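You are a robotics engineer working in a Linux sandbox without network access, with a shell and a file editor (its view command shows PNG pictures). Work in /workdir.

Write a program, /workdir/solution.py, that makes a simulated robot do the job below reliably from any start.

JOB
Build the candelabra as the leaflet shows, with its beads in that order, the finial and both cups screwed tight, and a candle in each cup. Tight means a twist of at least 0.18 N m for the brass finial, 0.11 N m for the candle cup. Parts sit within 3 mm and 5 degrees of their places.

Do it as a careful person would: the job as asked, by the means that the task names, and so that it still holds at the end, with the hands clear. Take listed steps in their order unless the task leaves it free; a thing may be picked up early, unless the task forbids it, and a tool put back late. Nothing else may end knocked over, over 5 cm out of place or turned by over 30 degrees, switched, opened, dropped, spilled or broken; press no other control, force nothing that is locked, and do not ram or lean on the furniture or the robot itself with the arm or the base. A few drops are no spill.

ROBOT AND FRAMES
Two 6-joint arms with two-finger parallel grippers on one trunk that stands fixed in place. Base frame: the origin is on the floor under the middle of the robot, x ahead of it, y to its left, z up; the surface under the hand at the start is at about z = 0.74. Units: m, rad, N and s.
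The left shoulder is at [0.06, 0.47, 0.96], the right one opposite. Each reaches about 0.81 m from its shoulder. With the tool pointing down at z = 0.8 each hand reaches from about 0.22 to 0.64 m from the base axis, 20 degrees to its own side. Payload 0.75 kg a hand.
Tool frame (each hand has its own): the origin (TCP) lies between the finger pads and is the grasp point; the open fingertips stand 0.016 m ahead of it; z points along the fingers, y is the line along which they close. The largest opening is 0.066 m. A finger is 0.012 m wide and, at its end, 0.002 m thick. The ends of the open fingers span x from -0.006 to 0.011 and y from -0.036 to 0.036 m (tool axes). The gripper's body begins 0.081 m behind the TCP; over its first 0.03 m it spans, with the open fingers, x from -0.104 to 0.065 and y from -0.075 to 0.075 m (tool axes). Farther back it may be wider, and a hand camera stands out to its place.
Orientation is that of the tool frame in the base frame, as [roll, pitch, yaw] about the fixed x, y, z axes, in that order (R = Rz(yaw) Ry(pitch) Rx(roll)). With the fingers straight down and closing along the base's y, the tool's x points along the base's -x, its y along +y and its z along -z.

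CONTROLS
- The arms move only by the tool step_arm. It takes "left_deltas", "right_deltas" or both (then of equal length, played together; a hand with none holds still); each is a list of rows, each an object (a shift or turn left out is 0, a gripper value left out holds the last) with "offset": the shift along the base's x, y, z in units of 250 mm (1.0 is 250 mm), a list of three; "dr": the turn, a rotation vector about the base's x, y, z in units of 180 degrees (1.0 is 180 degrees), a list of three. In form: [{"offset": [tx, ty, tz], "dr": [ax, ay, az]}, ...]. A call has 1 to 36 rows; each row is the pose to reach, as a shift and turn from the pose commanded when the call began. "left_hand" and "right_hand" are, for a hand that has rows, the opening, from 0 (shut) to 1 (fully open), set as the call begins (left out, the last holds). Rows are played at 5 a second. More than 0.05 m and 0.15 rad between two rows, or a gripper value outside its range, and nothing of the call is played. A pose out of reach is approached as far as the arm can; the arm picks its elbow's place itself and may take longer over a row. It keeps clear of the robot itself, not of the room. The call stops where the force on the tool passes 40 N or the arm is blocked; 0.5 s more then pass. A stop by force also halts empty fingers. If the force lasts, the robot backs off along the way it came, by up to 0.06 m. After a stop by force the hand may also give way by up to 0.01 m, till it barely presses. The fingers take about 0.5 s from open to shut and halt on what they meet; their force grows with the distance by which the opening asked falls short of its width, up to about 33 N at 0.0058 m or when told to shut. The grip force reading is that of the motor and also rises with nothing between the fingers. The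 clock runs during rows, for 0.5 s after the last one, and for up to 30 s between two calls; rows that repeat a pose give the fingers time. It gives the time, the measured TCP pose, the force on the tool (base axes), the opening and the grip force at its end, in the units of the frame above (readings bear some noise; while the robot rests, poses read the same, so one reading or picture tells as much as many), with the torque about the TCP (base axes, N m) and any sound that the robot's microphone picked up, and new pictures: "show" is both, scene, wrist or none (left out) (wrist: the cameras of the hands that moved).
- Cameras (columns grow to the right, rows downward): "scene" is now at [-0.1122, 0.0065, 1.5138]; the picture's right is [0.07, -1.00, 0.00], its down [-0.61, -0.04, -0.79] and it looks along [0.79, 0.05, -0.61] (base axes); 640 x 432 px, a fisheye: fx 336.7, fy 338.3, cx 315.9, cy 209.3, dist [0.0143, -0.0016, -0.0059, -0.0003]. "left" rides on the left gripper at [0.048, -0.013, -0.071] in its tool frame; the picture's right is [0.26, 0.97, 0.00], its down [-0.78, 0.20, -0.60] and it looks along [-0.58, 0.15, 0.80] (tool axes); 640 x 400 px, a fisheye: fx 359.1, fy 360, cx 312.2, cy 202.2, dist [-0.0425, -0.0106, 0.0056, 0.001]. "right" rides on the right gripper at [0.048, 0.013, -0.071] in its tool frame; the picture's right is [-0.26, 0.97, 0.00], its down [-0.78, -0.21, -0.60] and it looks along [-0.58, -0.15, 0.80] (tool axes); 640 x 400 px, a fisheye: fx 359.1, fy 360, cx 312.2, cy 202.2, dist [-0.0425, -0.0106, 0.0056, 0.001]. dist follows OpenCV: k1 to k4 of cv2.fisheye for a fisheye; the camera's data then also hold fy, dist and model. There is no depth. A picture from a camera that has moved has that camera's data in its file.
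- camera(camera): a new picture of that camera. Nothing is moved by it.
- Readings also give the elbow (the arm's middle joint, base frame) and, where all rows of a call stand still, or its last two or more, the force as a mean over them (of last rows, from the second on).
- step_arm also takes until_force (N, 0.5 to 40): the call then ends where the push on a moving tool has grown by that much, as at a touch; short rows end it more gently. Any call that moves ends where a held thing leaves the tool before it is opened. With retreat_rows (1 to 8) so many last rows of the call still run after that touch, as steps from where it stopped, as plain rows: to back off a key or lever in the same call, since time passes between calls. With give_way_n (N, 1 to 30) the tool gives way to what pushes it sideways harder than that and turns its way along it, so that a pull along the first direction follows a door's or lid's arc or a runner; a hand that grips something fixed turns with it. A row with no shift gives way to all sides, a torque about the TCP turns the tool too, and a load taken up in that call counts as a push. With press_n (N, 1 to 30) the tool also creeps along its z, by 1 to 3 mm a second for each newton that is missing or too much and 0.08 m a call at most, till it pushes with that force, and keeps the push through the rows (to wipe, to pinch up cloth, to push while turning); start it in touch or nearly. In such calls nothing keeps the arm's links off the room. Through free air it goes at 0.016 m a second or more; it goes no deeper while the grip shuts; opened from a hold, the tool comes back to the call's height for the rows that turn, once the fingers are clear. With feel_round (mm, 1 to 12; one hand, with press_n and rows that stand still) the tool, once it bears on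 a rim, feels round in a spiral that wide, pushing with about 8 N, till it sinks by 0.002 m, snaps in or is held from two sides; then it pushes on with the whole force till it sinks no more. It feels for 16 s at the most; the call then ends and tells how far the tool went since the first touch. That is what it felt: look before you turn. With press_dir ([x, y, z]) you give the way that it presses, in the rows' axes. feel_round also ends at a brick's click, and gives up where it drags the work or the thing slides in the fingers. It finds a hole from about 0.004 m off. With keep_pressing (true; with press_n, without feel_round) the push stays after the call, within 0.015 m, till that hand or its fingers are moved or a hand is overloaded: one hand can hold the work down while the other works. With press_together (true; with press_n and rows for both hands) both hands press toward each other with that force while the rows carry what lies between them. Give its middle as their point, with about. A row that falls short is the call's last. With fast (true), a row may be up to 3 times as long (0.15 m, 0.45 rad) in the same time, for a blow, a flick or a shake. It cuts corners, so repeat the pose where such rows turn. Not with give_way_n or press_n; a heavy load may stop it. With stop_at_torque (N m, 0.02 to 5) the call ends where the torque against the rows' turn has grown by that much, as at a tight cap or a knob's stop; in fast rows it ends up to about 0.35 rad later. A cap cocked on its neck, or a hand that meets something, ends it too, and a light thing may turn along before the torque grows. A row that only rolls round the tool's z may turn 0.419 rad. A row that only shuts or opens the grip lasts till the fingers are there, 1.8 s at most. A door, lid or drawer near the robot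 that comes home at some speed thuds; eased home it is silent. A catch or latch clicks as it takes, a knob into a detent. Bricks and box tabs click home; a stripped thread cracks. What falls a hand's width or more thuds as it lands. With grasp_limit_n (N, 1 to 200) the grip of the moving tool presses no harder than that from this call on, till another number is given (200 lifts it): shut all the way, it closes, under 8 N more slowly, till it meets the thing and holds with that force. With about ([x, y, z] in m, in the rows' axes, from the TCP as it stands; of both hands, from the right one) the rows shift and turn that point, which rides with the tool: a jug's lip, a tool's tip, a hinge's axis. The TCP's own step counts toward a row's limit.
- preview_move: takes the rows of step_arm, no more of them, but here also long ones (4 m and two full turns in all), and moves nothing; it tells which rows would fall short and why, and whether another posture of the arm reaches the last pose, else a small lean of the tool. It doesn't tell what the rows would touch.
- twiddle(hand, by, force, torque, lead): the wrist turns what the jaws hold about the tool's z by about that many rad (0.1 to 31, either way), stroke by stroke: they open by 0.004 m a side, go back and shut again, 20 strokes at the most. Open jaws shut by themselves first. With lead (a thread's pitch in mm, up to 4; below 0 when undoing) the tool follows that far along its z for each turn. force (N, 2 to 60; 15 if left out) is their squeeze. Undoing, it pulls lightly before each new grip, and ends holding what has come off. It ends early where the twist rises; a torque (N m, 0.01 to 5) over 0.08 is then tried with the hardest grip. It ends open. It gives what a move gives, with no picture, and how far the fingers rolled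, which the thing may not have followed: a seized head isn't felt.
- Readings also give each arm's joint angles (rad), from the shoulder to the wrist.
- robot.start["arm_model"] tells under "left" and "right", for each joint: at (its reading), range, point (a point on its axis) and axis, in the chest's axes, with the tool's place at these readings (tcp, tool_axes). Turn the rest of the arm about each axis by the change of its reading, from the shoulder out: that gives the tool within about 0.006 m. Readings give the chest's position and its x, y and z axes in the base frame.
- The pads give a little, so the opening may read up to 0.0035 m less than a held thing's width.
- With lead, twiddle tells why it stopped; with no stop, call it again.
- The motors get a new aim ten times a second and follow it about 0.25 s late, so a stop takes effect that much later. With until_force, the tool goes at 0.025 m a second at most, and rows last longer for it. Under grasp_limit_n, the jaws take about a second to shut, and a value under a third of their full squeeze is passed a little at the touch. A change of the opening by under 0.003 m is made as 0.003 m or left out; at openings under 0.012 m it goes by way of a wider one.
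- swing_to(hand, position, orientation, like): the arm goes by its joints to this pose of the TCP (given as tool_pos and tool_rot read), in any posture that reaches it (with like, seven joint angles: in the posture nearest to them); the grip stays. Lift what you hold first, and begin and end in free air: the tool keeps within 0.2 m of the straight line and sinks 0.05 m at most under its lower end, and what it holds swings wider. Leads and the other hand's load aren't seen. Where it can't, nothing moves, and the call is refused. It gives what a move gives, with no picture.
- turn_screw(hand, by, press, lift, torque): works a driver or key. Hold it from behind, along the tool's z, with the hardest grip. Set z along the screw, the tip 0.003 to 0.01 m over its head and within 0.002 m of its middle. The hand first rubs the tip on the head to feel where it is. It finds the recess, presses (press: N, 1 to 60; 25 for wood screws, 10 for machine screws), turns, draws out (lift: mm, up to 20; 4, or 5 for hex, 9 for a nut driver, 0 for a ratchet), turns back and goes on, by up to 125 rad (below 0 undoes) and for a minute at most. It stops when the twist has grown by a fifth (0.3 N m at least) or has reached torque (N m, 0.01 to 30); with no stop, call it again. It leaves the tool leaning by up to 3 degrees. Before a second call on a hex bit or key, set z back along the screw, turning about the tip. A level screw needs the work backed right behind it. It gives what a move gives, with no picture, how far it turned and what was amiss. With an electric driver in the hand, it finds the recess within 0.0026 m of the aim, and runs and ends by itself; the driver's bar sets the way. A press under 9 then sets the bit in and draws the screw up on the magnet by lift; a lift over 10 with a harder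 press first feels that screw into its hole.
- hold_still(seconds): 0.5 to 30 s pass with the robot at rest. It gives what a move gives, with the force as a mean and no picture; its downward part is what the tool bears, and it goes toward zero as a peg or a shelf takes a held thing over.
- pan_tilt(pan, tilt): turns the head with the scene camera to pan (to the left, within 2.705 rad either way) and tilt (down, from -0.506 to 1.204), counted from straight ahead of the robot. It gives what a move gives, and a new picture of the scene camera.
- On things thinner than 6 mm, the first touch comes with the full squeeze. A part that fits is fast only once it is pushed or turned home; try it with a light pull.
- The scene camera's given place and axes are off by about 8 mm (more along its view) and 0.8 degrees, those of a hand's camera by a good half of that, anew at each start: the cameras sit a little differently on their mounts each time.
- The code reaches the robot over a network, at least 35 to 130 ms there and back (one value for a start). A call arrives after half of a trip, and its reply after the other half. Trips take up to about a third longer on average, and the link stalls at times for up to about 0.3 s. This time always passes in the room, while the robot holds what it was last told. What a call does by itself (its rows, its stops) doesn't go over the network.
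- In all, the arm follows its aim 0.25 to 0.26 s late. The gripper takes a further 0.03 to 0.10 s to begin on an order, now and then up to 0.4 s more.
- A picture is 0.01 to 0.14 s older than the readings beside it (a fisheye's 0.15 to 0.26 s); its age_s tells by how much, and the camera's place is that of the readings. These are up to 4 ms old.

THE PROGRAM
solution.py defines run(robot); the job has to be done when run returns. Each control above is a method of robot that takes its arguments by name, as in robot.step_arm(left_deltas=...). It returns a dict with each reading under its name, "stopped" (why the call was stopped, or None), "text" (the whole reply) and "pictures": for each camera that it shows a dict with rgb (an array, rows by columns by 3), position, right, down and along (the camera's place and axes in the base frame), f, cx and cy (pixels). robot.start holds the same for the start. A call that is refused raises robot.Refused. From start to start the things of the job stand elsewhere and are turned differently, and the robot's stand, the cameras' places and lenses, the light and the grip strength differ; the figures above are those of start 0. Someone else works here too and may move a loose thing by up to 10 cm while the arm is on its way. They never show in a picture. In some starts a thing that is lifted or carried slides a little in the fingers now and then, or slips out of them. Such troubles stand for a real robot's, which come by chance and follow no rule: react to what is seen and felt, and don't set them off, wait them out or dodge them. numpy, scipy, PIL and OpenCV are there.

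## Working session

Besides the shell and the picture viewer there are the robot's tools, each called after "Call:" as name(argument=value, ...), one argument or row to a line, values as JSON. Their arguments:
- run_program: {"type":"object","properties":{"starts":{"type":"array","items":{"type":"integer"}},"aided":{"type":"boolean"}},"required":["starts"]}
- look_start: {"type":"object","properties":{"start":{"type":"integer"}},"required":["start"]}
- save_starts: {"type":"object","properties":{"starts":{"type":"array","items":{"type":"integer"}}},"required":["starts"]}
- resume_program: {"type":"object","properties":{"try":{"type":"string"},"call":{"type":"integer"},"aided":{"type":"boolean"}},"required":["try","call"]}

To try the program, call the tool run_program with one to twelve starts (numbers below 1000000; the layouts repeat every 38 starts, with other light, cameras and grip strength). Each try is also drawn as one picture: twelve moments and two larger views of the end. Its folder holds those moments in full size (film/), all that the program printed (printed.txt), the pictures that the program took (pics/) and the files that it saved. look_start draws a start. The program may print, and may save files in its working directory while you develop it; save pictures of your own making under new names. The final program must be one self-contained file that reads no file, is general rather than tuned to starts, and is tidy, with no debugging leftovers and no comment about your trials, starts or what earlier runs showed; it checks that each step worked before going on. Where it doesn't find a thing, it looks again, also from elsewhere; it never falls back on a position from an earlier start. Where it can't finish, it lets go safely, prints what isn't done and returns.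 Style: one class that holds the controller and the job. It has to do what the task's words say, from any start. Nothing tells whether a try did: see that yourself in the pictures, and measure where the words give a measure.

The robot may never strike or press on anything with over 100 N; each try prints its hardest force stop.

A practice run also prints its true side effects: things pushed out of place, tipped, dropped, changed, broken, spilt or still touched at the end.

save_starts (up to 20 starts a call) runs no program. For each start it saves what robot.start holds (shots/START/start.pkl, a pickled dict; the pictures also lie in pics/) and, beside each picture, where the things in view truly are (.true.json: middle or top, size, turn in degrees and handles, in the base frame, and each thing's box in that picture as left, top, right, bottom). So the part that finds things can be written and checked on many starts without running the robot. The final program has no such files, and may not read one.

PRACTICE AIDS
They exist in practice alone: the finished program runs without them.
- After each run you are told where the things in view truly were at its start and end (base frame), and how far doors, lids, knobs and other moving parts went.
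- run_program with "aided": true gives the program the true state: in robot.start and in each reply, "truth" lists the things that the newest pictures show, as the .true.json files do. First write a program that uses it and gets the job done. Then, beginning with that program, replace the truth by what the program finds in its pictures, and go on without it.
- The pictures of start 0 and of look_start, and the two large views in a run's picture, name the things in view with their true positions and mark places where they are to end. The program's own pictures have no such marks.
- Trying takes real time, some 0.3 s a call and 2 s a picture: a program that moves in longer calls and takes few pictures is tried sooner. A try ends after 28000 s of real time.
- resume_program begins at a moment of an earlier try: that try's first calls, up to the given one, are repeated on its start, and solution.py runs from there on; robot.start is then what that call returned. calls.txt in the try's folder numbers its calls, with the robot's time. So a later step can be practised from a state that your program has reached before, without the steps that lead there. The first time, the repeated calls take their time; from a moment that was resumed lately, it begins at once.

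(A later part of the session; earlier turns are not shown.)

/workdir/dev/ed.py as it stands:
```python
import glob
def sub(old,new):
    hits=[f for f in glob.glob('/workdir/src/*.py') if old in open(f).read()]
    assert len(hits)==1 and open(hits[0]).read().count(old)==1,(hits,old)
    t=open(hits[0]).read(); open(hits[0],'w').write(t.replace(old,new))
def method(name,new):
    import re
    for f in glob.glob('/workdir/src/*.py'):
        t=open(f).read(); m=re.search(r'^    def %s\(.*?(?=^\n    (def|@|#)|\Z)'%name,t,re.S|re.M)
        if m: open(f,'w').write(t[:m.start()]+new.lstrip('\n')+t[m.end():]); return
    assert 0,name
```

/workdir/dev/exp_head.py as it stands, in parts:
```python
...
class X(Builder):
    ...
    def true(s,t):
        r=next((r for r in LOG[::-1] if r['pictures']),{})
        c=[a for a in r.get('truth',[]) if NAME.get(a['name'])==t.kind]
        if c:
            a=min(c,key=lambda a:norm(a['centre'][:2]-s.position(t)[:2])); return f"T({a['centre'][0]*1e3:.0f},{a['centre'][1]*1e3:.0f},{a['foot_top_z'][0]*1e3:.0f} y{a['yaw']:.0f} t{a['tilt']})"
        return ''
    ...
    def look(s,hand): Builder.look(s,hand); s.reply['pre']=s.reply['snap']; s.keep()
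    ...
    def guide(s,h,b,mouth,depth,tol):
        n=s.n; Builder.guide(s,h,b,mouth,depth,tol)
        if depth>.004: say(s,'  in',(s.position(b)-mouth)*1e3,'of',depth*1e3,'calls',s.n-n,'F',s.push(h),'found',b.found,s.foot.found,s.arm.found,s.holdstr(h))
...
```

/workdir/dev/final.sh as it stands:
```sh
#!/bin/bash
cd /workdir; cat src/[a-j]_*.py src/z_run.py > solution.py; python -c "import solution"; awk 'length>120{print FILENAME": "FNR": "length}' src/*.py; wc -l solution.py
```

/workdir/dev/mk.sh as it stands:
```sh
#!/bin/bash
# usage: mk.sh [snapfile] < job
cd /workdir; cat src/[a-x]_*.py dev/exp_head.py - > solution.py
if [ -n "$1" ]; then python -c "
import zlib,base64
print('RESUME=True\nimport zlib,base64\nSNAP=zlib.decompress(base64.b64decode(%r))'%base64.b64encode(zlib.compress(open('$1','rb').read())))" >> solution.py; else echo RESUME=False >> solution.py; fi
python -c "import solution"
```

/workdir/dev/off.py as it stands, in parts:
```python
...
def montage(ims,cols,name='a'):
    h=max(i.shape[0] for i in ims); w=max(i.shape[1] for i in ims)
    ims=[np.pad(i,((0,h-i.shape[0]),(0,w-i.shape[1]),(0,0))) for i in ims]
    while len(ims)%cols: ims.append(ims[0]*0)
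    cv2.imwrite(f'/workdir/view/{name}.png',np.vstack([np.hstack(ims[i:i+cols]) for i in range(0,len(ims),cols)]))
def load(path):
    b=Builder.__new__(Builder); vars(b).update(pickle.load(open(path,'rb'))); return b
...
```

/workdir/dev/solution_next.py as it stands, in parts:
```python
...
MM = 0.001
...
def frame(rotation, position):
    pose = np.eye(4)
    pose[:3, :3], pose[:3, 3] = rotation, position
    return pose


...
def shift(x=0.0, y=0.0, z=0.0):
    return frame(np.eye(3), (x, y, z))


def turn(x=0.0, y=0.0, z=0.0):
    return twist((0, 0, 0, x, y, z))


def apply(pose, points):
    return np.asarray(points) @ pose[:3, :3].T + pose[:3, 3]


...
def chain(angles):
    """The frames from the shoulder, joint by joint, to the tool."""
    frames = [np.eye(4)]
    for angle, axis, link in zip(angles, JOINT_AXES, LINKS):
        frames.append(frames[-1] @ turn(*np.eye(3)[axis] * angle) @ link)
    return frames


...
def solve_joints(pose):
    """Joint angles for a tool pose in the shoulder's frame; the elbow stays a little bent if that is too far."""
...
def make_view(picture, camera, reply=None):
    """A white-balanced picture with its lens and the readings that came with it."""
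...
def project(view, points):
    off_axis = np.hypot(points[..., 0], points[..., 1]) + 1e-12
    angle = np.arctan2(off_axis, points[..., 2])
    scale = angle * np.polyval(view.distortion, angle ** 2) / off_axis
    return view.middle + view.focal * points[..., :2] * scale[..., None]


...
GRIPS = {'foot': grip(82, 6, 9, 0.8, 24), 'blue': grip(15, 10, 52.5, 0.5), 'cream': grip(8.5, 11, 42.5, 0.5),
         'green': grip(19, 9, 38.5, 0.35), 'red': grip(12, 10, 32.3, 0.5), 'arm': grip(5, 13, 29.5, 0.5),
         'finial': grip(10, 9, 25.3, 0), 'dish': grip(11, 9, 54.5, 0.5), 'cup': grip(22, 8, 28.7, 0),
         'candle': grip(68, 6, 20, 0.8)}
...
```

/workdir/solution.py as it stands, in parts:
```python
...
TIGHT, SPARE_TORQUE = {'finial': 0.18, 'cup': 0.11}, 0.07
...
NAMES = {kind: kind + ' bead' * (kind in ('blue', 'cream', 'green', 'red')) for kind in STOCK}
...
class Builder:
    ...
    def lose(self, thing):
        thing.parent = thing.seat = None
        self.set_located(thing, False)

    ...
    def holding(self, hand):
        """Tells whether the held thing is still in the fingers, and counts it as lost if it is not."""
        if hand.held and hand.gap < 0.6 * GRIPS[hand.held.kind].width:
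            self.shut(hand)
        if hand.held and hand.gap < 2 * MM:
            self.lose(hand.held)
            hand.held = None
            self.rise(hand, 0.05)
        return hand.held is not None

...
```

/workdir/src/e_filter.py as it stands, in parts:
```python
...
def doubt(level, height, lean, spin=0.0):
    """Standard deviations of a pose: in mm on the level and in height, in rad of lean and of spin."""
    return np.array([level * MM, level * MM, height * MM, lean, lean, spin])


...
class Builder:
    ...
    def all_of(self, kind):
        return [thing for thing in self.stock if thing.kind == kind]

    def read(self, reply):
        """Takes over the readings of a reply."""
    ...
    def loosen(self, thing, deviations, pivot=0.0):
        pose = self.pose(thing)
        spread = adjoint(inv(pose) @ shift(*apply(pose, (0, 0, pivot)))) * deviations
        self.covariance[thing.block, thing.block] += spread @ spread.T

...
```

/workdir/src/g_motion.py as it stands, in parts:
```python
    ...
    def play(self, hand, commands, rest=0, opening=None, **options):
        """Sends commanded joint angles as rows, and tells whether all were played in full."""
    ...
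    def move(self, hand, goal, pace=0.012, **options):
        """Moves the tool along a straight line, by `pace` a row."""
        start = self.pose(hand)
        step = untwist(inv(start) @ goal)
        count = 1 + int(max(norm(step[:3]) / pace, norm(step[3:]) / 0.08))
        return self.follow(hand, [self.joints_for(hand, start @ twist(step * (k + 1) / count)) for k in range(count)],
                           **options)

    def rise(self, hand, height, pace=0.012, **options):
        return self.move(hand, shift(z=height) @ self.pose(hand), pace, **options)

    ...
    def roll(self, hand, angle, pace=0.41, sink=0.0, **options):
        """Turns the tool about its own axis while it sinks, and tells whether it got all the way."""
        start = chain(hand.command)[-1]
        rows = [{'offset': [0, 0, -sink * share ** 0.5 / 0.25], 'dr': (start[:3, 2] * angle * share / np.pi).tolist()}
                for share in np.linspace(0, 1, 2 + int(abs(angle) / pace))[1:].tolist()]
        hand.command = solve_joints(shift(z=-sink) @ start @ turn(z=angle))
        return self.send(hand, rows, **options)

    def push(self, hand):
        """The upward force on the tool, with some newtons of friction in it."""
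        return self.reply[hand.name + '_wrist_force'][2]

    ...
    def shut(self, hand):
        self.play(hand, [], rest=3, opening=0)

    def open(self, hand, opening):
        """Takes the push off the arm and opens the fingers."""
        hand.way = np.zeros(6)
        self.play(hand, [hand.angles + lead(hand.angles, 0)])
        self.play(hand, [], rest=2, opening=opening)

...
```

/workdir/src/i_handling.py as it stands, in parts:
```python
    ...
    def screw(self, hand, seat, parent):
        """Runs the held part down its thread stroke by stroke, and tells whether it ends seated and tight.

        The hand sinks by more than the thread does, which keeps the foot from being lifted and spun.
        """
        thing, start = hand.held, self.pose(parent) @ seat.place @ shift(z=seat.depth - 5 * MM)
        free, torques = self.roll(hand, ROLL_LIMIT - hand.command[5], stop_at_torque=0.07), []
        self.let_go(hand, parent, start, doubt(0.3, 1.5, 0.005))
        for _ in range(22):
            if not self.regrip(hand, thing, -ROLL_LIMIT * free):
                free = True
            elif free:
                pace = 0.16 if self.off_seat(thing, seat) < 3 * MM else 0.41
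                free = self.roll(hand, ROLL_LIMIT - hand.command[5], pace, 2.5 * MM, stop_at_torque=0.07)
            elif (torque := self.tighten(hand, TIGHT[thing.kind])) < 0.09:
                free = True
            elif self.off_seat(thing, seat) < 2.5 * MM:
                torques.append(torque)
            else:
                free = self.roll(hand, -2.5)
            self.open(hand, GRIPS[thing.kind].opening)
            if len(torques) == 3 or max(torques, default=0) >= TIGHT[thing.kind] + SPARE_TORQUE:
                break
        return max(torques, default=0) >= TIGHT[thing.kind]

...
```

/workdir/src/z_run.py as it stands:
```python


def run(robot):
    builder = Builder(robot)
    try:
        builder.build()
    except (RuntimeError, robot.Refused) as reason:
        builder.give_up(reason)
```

```bash
cd /workdir; export OMP_NUM_THREADS=1; dev/mk.sh runs/038_start308/snap_607.pkl <<'E'
def job(s,robot):
    h=s.hands[0]; f=s.all_of('finial')[0]; P=GRIPS['finial']
    def rel(): return (apply(inv(s.pose(h))@s.pose(f),(0,0,.01))*1e3)
    def rollabout(angle,off,n=1,sink=0,**k):
        st=chain(h.command)[-1]
        return s.play(h,[solve_joints(shift(z=-sink*(i+1)/n)@st@shift(off)@turn(z=angle*(i+1)/n)@shift(-off)) for i in range(n)],**k)
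    def series(name,off,n=11,step=.06,sink=.0003):
        T=[];F=[]; r0=rel()
        for i in range(n):
            rollabout(step,off,1,sink); T.append(s.reply['left_torque'][2]*100); F.append(s.push(h))
        print(name,off,' '.join(f'{t:.0f}' for t in T),'| mean %.1f'%np.mean(T[2:]),'Fz %.1f'%np.mean(F),'gap %.1f'%(h.gap*1e3),r0,rel())
    def regrip(off):
        s.loosen(s.foot,doubt(1,0,0,.04))
        pose=s.pose(h); lean=np.cross(pose[:3,2],(0,0,-1))
        s.move(h,frame((turn(*lean)@pose)[:3,:3],apply(s.pose(f),(0,0,.025))))
        s.roll(h,-1-h.command[5]); s.look(h)
        s.guide(h,h,apply(s.pose(f),(0,0,.019))-s.pose(h)[:3,0]*off,0,.0008); s.shut(h); print(s.true(f)[-9:],s.true(s.foot),end=' ')
    s.move(h,frame(s.pose(h)[:3,:3],apply(s.pose(f),(0,0,.04))))
    s.roll(h,-2-h.command[5])
    print([rollabout(.6,0,20,stop_at_torque=t) for t in (.02,.02,.03,.04)])
    for off in (.003,.003,0,.003,0,.003,.005):
        regrip(off); series('s',off); s.open(h,P.opening)
    for off,t in ((.003,.2),(.003,.25),(.003,.3),(0,.25)):
        regrip(off); a=h.angles[5]; ok=rollabout(.6,off,20,.002,stop_at_torque=t); print(off,t,'stopped',not ok,round(h.angles[5]-a,2),s.reply['left_torque'][2],h.gap); s.open(h,P.opening)
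    s.rise(h,.04); s.look(h); print(s.true(f))
E
```

```text
(no output)
```

Call:
resume_program(
  try="038_start308",
  call=607,
  aided=true,
)

```text
start 308: the program ran to its end; ended at 968 s after 264 calls; force stops 0; side effects: none; picture: runs/041_start308/film.png
truly, at the start (base frame, m): candelabra foot middle [0.492, 0.034, 0.818], turned 43.0 degrees; blue clay bead middle [0.442, 0.204, 0.755], turned 24.0 degrees; cream clay bead middle [0.288, 0.223, 0.748], turned 113.0 degrees; green clay bead middle [0.357, 0.292, 0.759], turned 87.0 degrees; candelabra arm middle [0.511, 0.34, 0.758], turned 0.0 degrees; red clay bead middle [0.546, 0.234, 0.752], turned 67.0 degrees; drip dish middle [0.299, 0.09, 0.746], turned 109.0 degrees; beeswax candle middle [0.465, -0.231, 0.795], turned -110.0 degrees; drip dish middle [0.303, -0.106, 0.746], turned 124.0 degrees; beeswax candle middle [0.44, -0.297, 0.795], turned -110.0 degrees; brass finial middle [0.29, 0.009, 0.756], turned 121.0 degrees; candle cup middle [0.339, -0.192, 0.757], turned -17.0 degrees; candle cup middle [0.448, -0.096, 0.757], turned 164.0 degrees; candle block middle [0.453, -0.264, 0.753], turned -110.0 degrees; arm rest middle [0.626, 0.283, 0.747], turned -77.0 degrees
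truly, at the end (base frame, m): candelabra foot middle [0.345, 0.107, 0.818], turned 111.0 degrees; blue clay bead middle [0.345, 0.107, 0.783], turned -8.0 degrees; cream clay bead middle [0.345, 0.107, 0.806], turned 98.0 degrees; green clay bead middle [0.346, 0.106, 0.833], turned 54.0 degrees; candelabra arm middle [0.345, 0.107, 0.862], turned -24.0 degrees; red clay bead middle [0.345, 0.107, 0.872], turned 26.0 degrees; drip dish middle [0.525, 0.153, 0.746], turned 134.0 degrees; beeswax candle middle [0.465, -0.231, 0.795], turned -110.0 degrees; drip dish middle [0.303, -0.106, 0.746], turned 124.0 degrees; beeswax candle middle [0.44, -0.297, 0.795], turned -110.0 degrees; brass finial middle [0.345, 0.107, 0.899], turned 95.0 degrees; candle cup middle [0.339, -0.192, 0.757], turned -17.0 degrees; candle cup middle [0.448, -0.096, 0.757], turned 164.0 degrees; arm rest middle [0.626, 0.283, 0.747], turned -77.0 degrees; candle block middle [0.453, -0.264, 0.753], turned -110.0 degrees
[True, True, True, True]
 y118 t0) T(345,107,740 y113 t0) s 0.003 11 15 19 25 27 19 16 8 8 11 17 | mean 16.7 Fz 4.8 gap 25.0 [ 3.3 -0.2  7.6] [4.5 0.  6.2]
 y116 t0) T(345,107,740 y113 t0) s 0.003 11 10 18 26 29 22 19 15 11 11 16 | mean 18.6 Fz 3.0 gap 25.0 [3.4 0.2 8.5] [ 4.2 -0.   7.7]
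 y114 t0) T(345,107,740 y113 t0) s 0 18 14 10 18 20 29 21 16 15 9 15 | mean 17.0 Fz 5.2 gap 25.0 [1.4 0.1 8.8] [1.9 0.1 6. ]
 y113 t0) T(345,107,740 y113 t0) s 0.003 18 11 13 17 24 22 23 22 11 10 13 | mean 17.2 Fz 2.5 gap 25.0 [2.6 0.3 8.2] [ 2.6 -0.7  6.6]
 y112 t0) T(345,107,740 y112 t0) s 0 17 15 13 5 19 27 20 21 24 20 23 | mean 19.1 Fz 8.2 gap 25.0 [ 0.6 -0.3  7.7] [-0.7  0.1  5. ]
4 y96 t0) T(345,107,740 y112 t0) s 0.003 11 11 17 19 20 18 17 13 18 28 24 | mean 19.3 Fz 4.8 gap 25.3 [3.1 0.1 8.5] [ 3.6 -0.4  6.8]
4 y96 t0) T(345,107,740 y112 t0) s 0.005 12 5 15 20 19 17 16 12 17 25 24 | mean 18.3 Fz 4.1 gap 25.3 [ 5.2 -0.6  8.8] [ 6.9 -0.1  7.8]
4 y96 t0) T(345,107,740 y112 t0) 0.003 0.2 stopped True 0.26 -0.04 0.025
4 y95 t0) T(345,107,740 y112 t0) 0.003 0.25 stopped False 0.57 0.24 0.025
4 y95 t0) T(345,107,740 y112 t0) 0.003 0.3 stopped False 0.58 0.22 0.025
4 y95 t0) T(345,107,740 y112 t0) 0 0.25 stopped False 0.58 0.26 0.025
T(345,107,884 y95 t0)
```

```bash
cd /workdir; export OMP_NUM_THREADS=1; cat > /tmp/e.py <<'E'
exec(open('/workdir/dev/ed.py').read())
sub('for _ in range(22):','for _ in range(26):')
sub('len(torques) == 3 or','len(torques) == 7 or')
E
python /tmp/e.py; cat > /tmp/a.py <<'E'
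exec(open('/workdir/dev/off.py').read()); ims=[]
for d in sorted(glob.glob('/workdir/runs/03[78]_start*/log.pkl')):
    L=pickle.load(open(d,'rb')); b=load(sorted(glob.glob(d[:-7]+'snap_*.pkl'),key=lambda p:int(p.split('_')[-1][:-4]))[0]); best=None
    u,v=np.meshgrid(np.linspace(-212,212,300),np.linspace(300,0,212)); P=apply(b.pose(b.all_of('leaflet')[0])@turn(x=1.08),np.c_[u.ravel(),v.ravel(),0*u.ravel()]*MM)
    r=next(r for r in L[1:] if 'scene' in r['pictures']); view=make_view(r['pictures']['scene'],b.head,r)
    px=project(view,apply(inv(b.pose(b.head)),P)).reshape(212,300,2).astype(np.float32)
    ims.append(cv2.remap(r['pictures']['scene']['rgb'][...,::-1],px[...,0],px[...,1],cv2.INTER_CUBIC)); del L
montage(ims,5)
E
python /tmp/a.py
```

```text
(no output)
```

View /workdir/view/a.png

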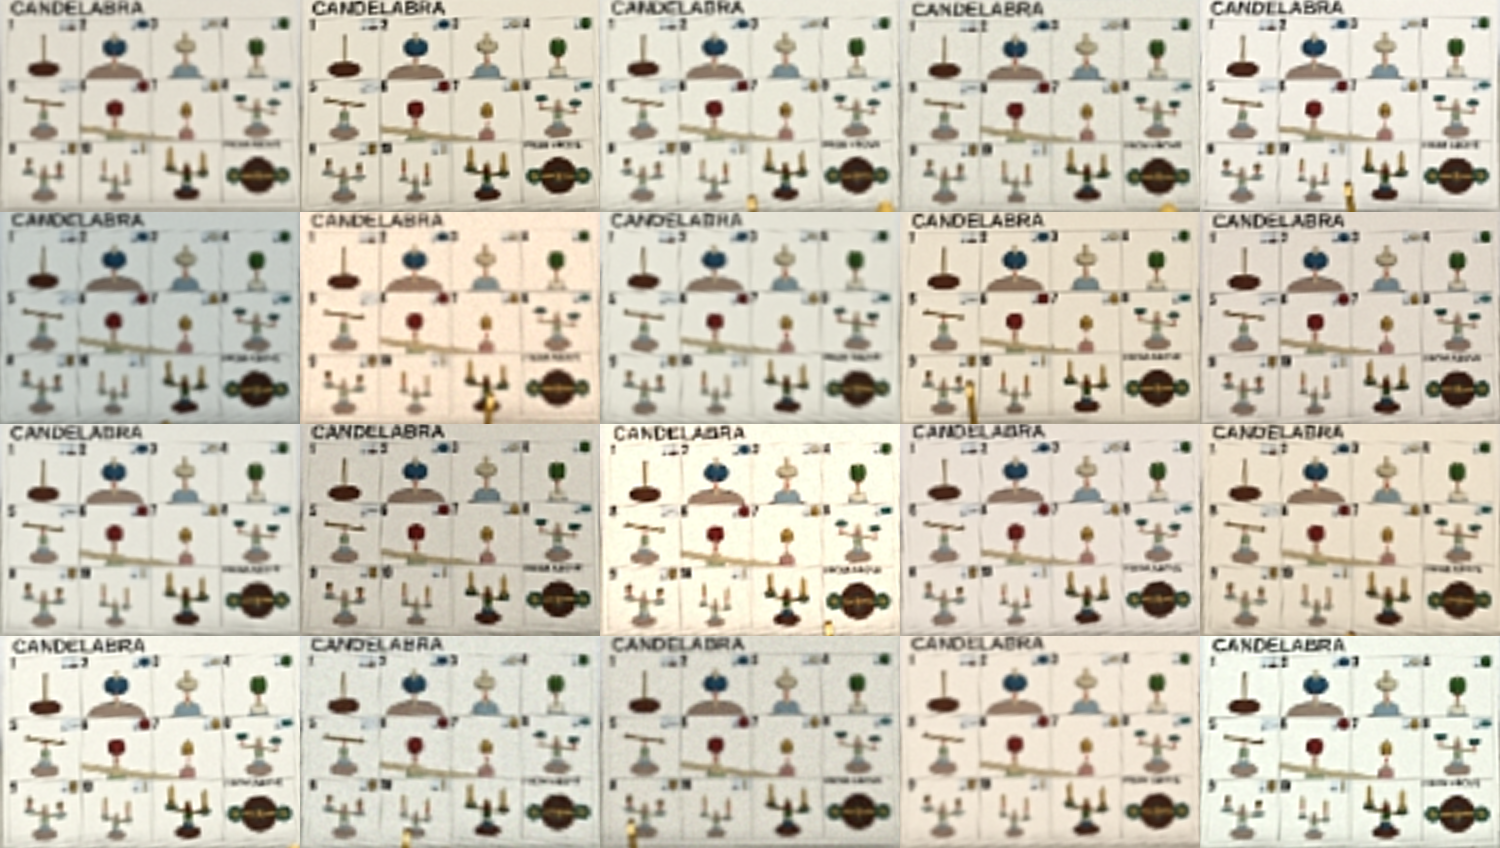

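```bash
cd /workdir; export OMP_NUM_THREADS=1; cat > /tmp/e.py <<'E'
exec(open('/workdir/dev/ed.py').read())
sub('''            if len(torques) == 7 or max(torques, default=0) >= TIGHT[thing.kind] + SPARE_TORQUE:
                break
        return max(torques, default=0) >= TIGHT[thing.kind]
''','''            reached = max(torques, default=0)
            if len(torques) == 7 or reached >= TIGHT[thing.kind] + SPARE_TORQUE:
                break
        print(f'The {NAMES[thing.kind]} is screwed on with {reached:.2f} N m.')
        return reached >= TIGHT[thing.kind]
''')
E
python /tmp/e.py; dev/final.sh; cp solution.py dev/solution_042.py; grep -n -B3 -A2 '^# ---' solution.py | cut -c1-70; sed -n 325,335p runs/038_start316/calls.txt | cut -c1-200; sed -n '1,/^def edges/p' src/c_vision.py; rm -f runs/0[012]*/log.pkl
```

```text
1544 solution.py
20-TABLE = 0.74
21-
22-
23:# ---------------------------------------------------------------- 
24-
25-def frame(rotation, position):
--
74-    return np.clip((value - zero) / (one - zero), 0, 1)
75-
76-
77:# ---------------------------------------------------------------- 
78-
79-SHOULDERS = {'left': (0.06, 0.47, 0.96), 'right': (0.06, -0.47, 0.9
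--
129-    return (way * friction - torque * (0, 3.1, 2.2, 0, 0, 0)) / 10
130-
131-
132:# ----------------------------------------------------------------
133-
134-def solid(colour, points, every=1):
--
200-    return shift(z=TABLE - lowest) @ tilted
201-
202-
203:# ----------------------------------------------------------------
204-
205-# Lowest and highest hue in degrees and least saturation, with the
--
400-            for label, (x, y, wide, high, area) in enumerate(stats
401-
402-
403:# ----------------------------------------------------------------
404-
405-def grip(height, depth, width, steepest, spare=16):
--
474-    return np.dstack([centres, np.broadcast_to(balls[:, 3], centre
475-
476-
477:# ----------------------------------------------------------------
478-
479-def doubt(level, height, lean, spin=0.0):
325 403.7 s step_arm
326 405.1 s step_arm
327 406.9 s step_arm
328 407.7 s step_arm
329 408.6 s step_arm
330 412.4 s step_arm
331 413.6 s step_arm
332 415.1 s step_arm
333 415.9 s step_arm
334 416.7 s swing_to
335 420.4 s step_arm
# ---------------------------------------------------------------- pictures

# Lowest and highest hue in degrees and least saturation, with the table taken as white.
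HUES = {'blue': (197, 225, 0.25), 'teal': (168, 196, 0.25), 'green': (75, 135, 0.25), 'red': (-20, 14, 0.3),
        'brown': (5, 35, 0.25), 'brass': (35, 55, 0.4), 'wax': (38, 52, 0.35), 'wood': (25, 38, 0.3),
        'mirror': (35, 130, 0.3)}


def camera_pose(picture):
    axes = np.c_[picture['right'], picture['down'], picture['along']]
    return frame(Rotation.from_matrix(axes).as_matrix(), picture['position'])


def make_view(picture, camera, reply=None):
    """A white-balanced picture with its lens and the readings that came with it."""
    rgb = picture['rgb'].astype(np.float32)
    view = Record(camera=camera, reply=reply, focal=np.array([picture['f'], picture['fy']]), masks={},
                  middle=np.array([picture['cx'], picture['cy']]), size=np.array(rgb.shape[1::-1]),
                  distortion=np.r_[picture['dist'][::-1], 1])
    pose = camera_pose(picture)
    pixels = np.mgrid[2:view.size[0]:4, 2:view.size[1]:4].reshape(2, -1).T
    x, y, _ = on_level(view, pose, pixels, TABLE).T
    colours = rgb[pixels[:, 1], pixels[:, 0]]
    grey = (colours.max(1) > 60) & (colours.min(1) > 0.7 * colours.max(1))
    table = grey & (abs(x - 0.5) < 0.3) & (abs(y) < 0.7)
    white = np.median(next((colours[k] for k in (table, grey) if k.sum() > 100), colours), axis=0)
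    view.rgb = cv2.GaussianBlur(rgb / np.maximum(white, 1), (0, 0), 0.7)
    hue, view.saturation, view.value = cv2.split(cv2.cvtColor(view.rgb, cv2.COLOR_RGB2HSV))
    view.hue = (hue + 60) % 360 - 60
    return view


def mask(view, colour):
    """How much each pixel looks like that colour, from 0 to 1."""
    if colour not in view.masks:
        hue, saturation, value = view.hue, view.saturation, view.value
        if colour == 'bore':
            like = ramp(value, 0.6, 0.05)
        elif colour == 'black':
            like = ramp(value, 0.3, 0.2) * ramp(saturation * value, 0.1, 0.06)
        elif colour == 'cream':
            warmth = (view.rgb[..., 0] - view.rgb[..., 2]) / (value + 0.01)
            like = ramp(value, 0.3, 0.45) * ramp(saturation, 0.45, 0.3) * ramp(warmth, 0, 0.07)
        else:
            low, high, least = HUES[colour]
            like = (ramp(hue, low - 2, low + 2) * ramp(hue, high + 2, high - 2)
                    * ramp(saturation, least - 0.12, least + 0.12) * ramp(saturation * value, 0.05, 0.1))
        view.masks[colour] = like.astype(np.float32)
    return view.masks[colour]


def project(view, points):
    off_axis = np.hypot(points[..., 0], points[..., 1]) + 1e-12
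    angle = np.arctan2(off_axis, points[..., 2])
    scale = angle * np.polyval(view.distortion, angle ** 2) / off_axis
    return view.middle + view.focal * points[..., :2] * scale[..., None]


def rays(view, pixels):
    flat = (pixels - view.middle) / view.focal
    angle = seen = norm(flat, axis=-1, keepdims=True) + 1e-12
    for _ in range(5):
        angle = seen / np.polyval(view.distortion, angle ** 2)
    return np.concatenate([flat / seen * np.sin(angle), np.cos(angle)], -1)


def on_level(view, pose, pixels, height):
    """Where the rays of these pixels meet a level plane."""
    way = rays(view, pixels) @ pose[:3, :3].T
    return pose[:3, 3] + way * (height - pose[2, 3]) / np.minimum(way[..., 2:], -1e-6)


def sample(image, pixels):
    return cv2.remap(image, pixels.astype(np.float32), None, cv2.INTER_LINEAR, borderMode=cv2.BORDER_REPLICATE)


def silhouette(view, piece, pose):
    """Evenly spaced points, in the camera's frame, on the outline of a piece, and its direction at each."""
    points, centre = apply(pose, piece.points), apply(pose, piece.centre)
    facing = points @ (turn(z=bearing(centre)) @ turn(y=np.arccos(centre[2] / norm(centre))))[:3, :3]
    if centre[2] + piece.radius < 0.4 * norm(centre) or facing[:, 2].min() < 3 * MM:
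        return np.zeros((0, 3)), np.zeros((0, 3))
    hull = cv2.convexHull((facing[:, :2] / facing[:, 2:] * 1000).astype(np.float32), returnPoints=False)[:, 0]
    corners = points[np.append(hull, hull[0])]
    depth = norm(corners, axis=1)
    arc = np.append(0, np.cumsum(norm(np.diff(corners / depth[:, None], axis=0), axis=1))) * view.focal[0]
    count = int(np.clip(arc[-1] / 3, 16, 160))
    part, index = np.modf(np.interp((np.arange(count) + 0.5) / count * arc[-1], arc, np.arange(len(arc))))
    index = index.astype(int)
    part = part * depth[index] / (part * depth[index] + (1 - part) * depth[index + 1])
    along = corners[index + 1] - corners[index]
    return corners[index] + part[:, None] * along, along


def entry(piece, pose, points, margin):
    """The share of the way from the camera to each point at which a piece is entered; infinite if missed."""
    back = inv(pose)
    normals, offsets = piece.faces[:, :3], piece.faces[:, 3]
    rate = points @ back[:3, :3].T @ normals.T + 1e-12
    share = (margin - normals @ back[:3, 3] - offsets) / rate
    first, last = np.where(rate < 0, share, 0).max(1), np.where(rate > 0, share, np.inf).min(1)
    return np.where(first < last, first, np.inf)


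def outline(view, own, others):
    """The visible outline of the pieces `own`; these and `others` are (piece, pose in the camera) pairs."""
    pieces = own + others
    centres = np.array([apply(pose, piece.centre) for piece, pose in pieces])
    depth = norm(centres, axis=1)
    span = np.arcsin(np.minimum([piece.radius for piece, _ in pieces] / depth, 1))
    apart = np.arccos(np.clip(centres @ centres.T / np.outer(depth, depth), -1, 1))
    pixel = depth / view.focal[0]
    found, whole = [], 0
    for i, (piece, pose) in enumerate(own):
        if piece.colour is None:
            continue
        points, along = silhouette(view, piece, pose)
        whole += len(points)
        pixels = project(view, points)
        seen = ((pixels > 3) & (pixels < view.size - 4)).all(1) & (points[:, 2] > 0)
        if piece.colour == 'black':
            seen &= apply(inv(pose), points)[:, 2] > -20 * MM
        if piece.colour == 'bore':
            seen &= inv(pose)[2, 3] - piece.centre[2] > 0.4 * depth[i]
        for k in np.flatnonzero(apart[i] < span + span[i] + 0.01):
            other, other_pose = pieces[k]
            if k != i and other.faces is not None and seen.any():
                limit = np.inf if other.colour == piece.colour else 1 - (1.5 * MM + 4 * pixel[k]) / depth[i]
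                margin = min(1.5 * pixel[k], 0.5 * MM if k < len(own) else np.inf)
                seen &= entry(other, other_pose, points, margin) >= limit
        if seen.sum() >= 3:
            way = project(view, points[seen] + along[seen] / 1000) - pixels[seen]
            normals = way[:, ::-1] * (1, -1) / (norm(way, axis=1, keepdims=True) + 1e-15)
            found.append((points[seen], pixels[seen], normals, [piece.colour] * seen.sum()))
    if not found:
        return None
    points, pixels, normals, colours = map(np.concatenate, zip(*found))
    return Record(points=points, pixels=pixels, normals=normals, colours=colours, share=len(points) / whole)


def own_colour(view, line, pixels):
    """For each outline point's row of pixels: how much they look like the piece that it lies on."""
    like = np.zeros(pixels.shape[:2])
    for colour in set(line.colours):
        chosen = line.colours == colour
        like[chosen] = sample(mask(view, colour), pixels[chosen])
    return like


def edges(view, line, reach):
```

```bash
cd /workdir; export OMP_NUM_THREADS=1; cat > /tmp/e.py <<'E'
exec(open('/workdir/dev/ed.py').read())
sub('''            self.lose(hand.held)
''','''            print(f'The {NAMES[hand.held.kind]} has slipped out of the fingers.')
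            self.lose(hand.held)
''')
E
python /tmp/e.py; dev/final.sh; cp solution.py dev/solution_042.py
```

```text
1545 solution.py
```

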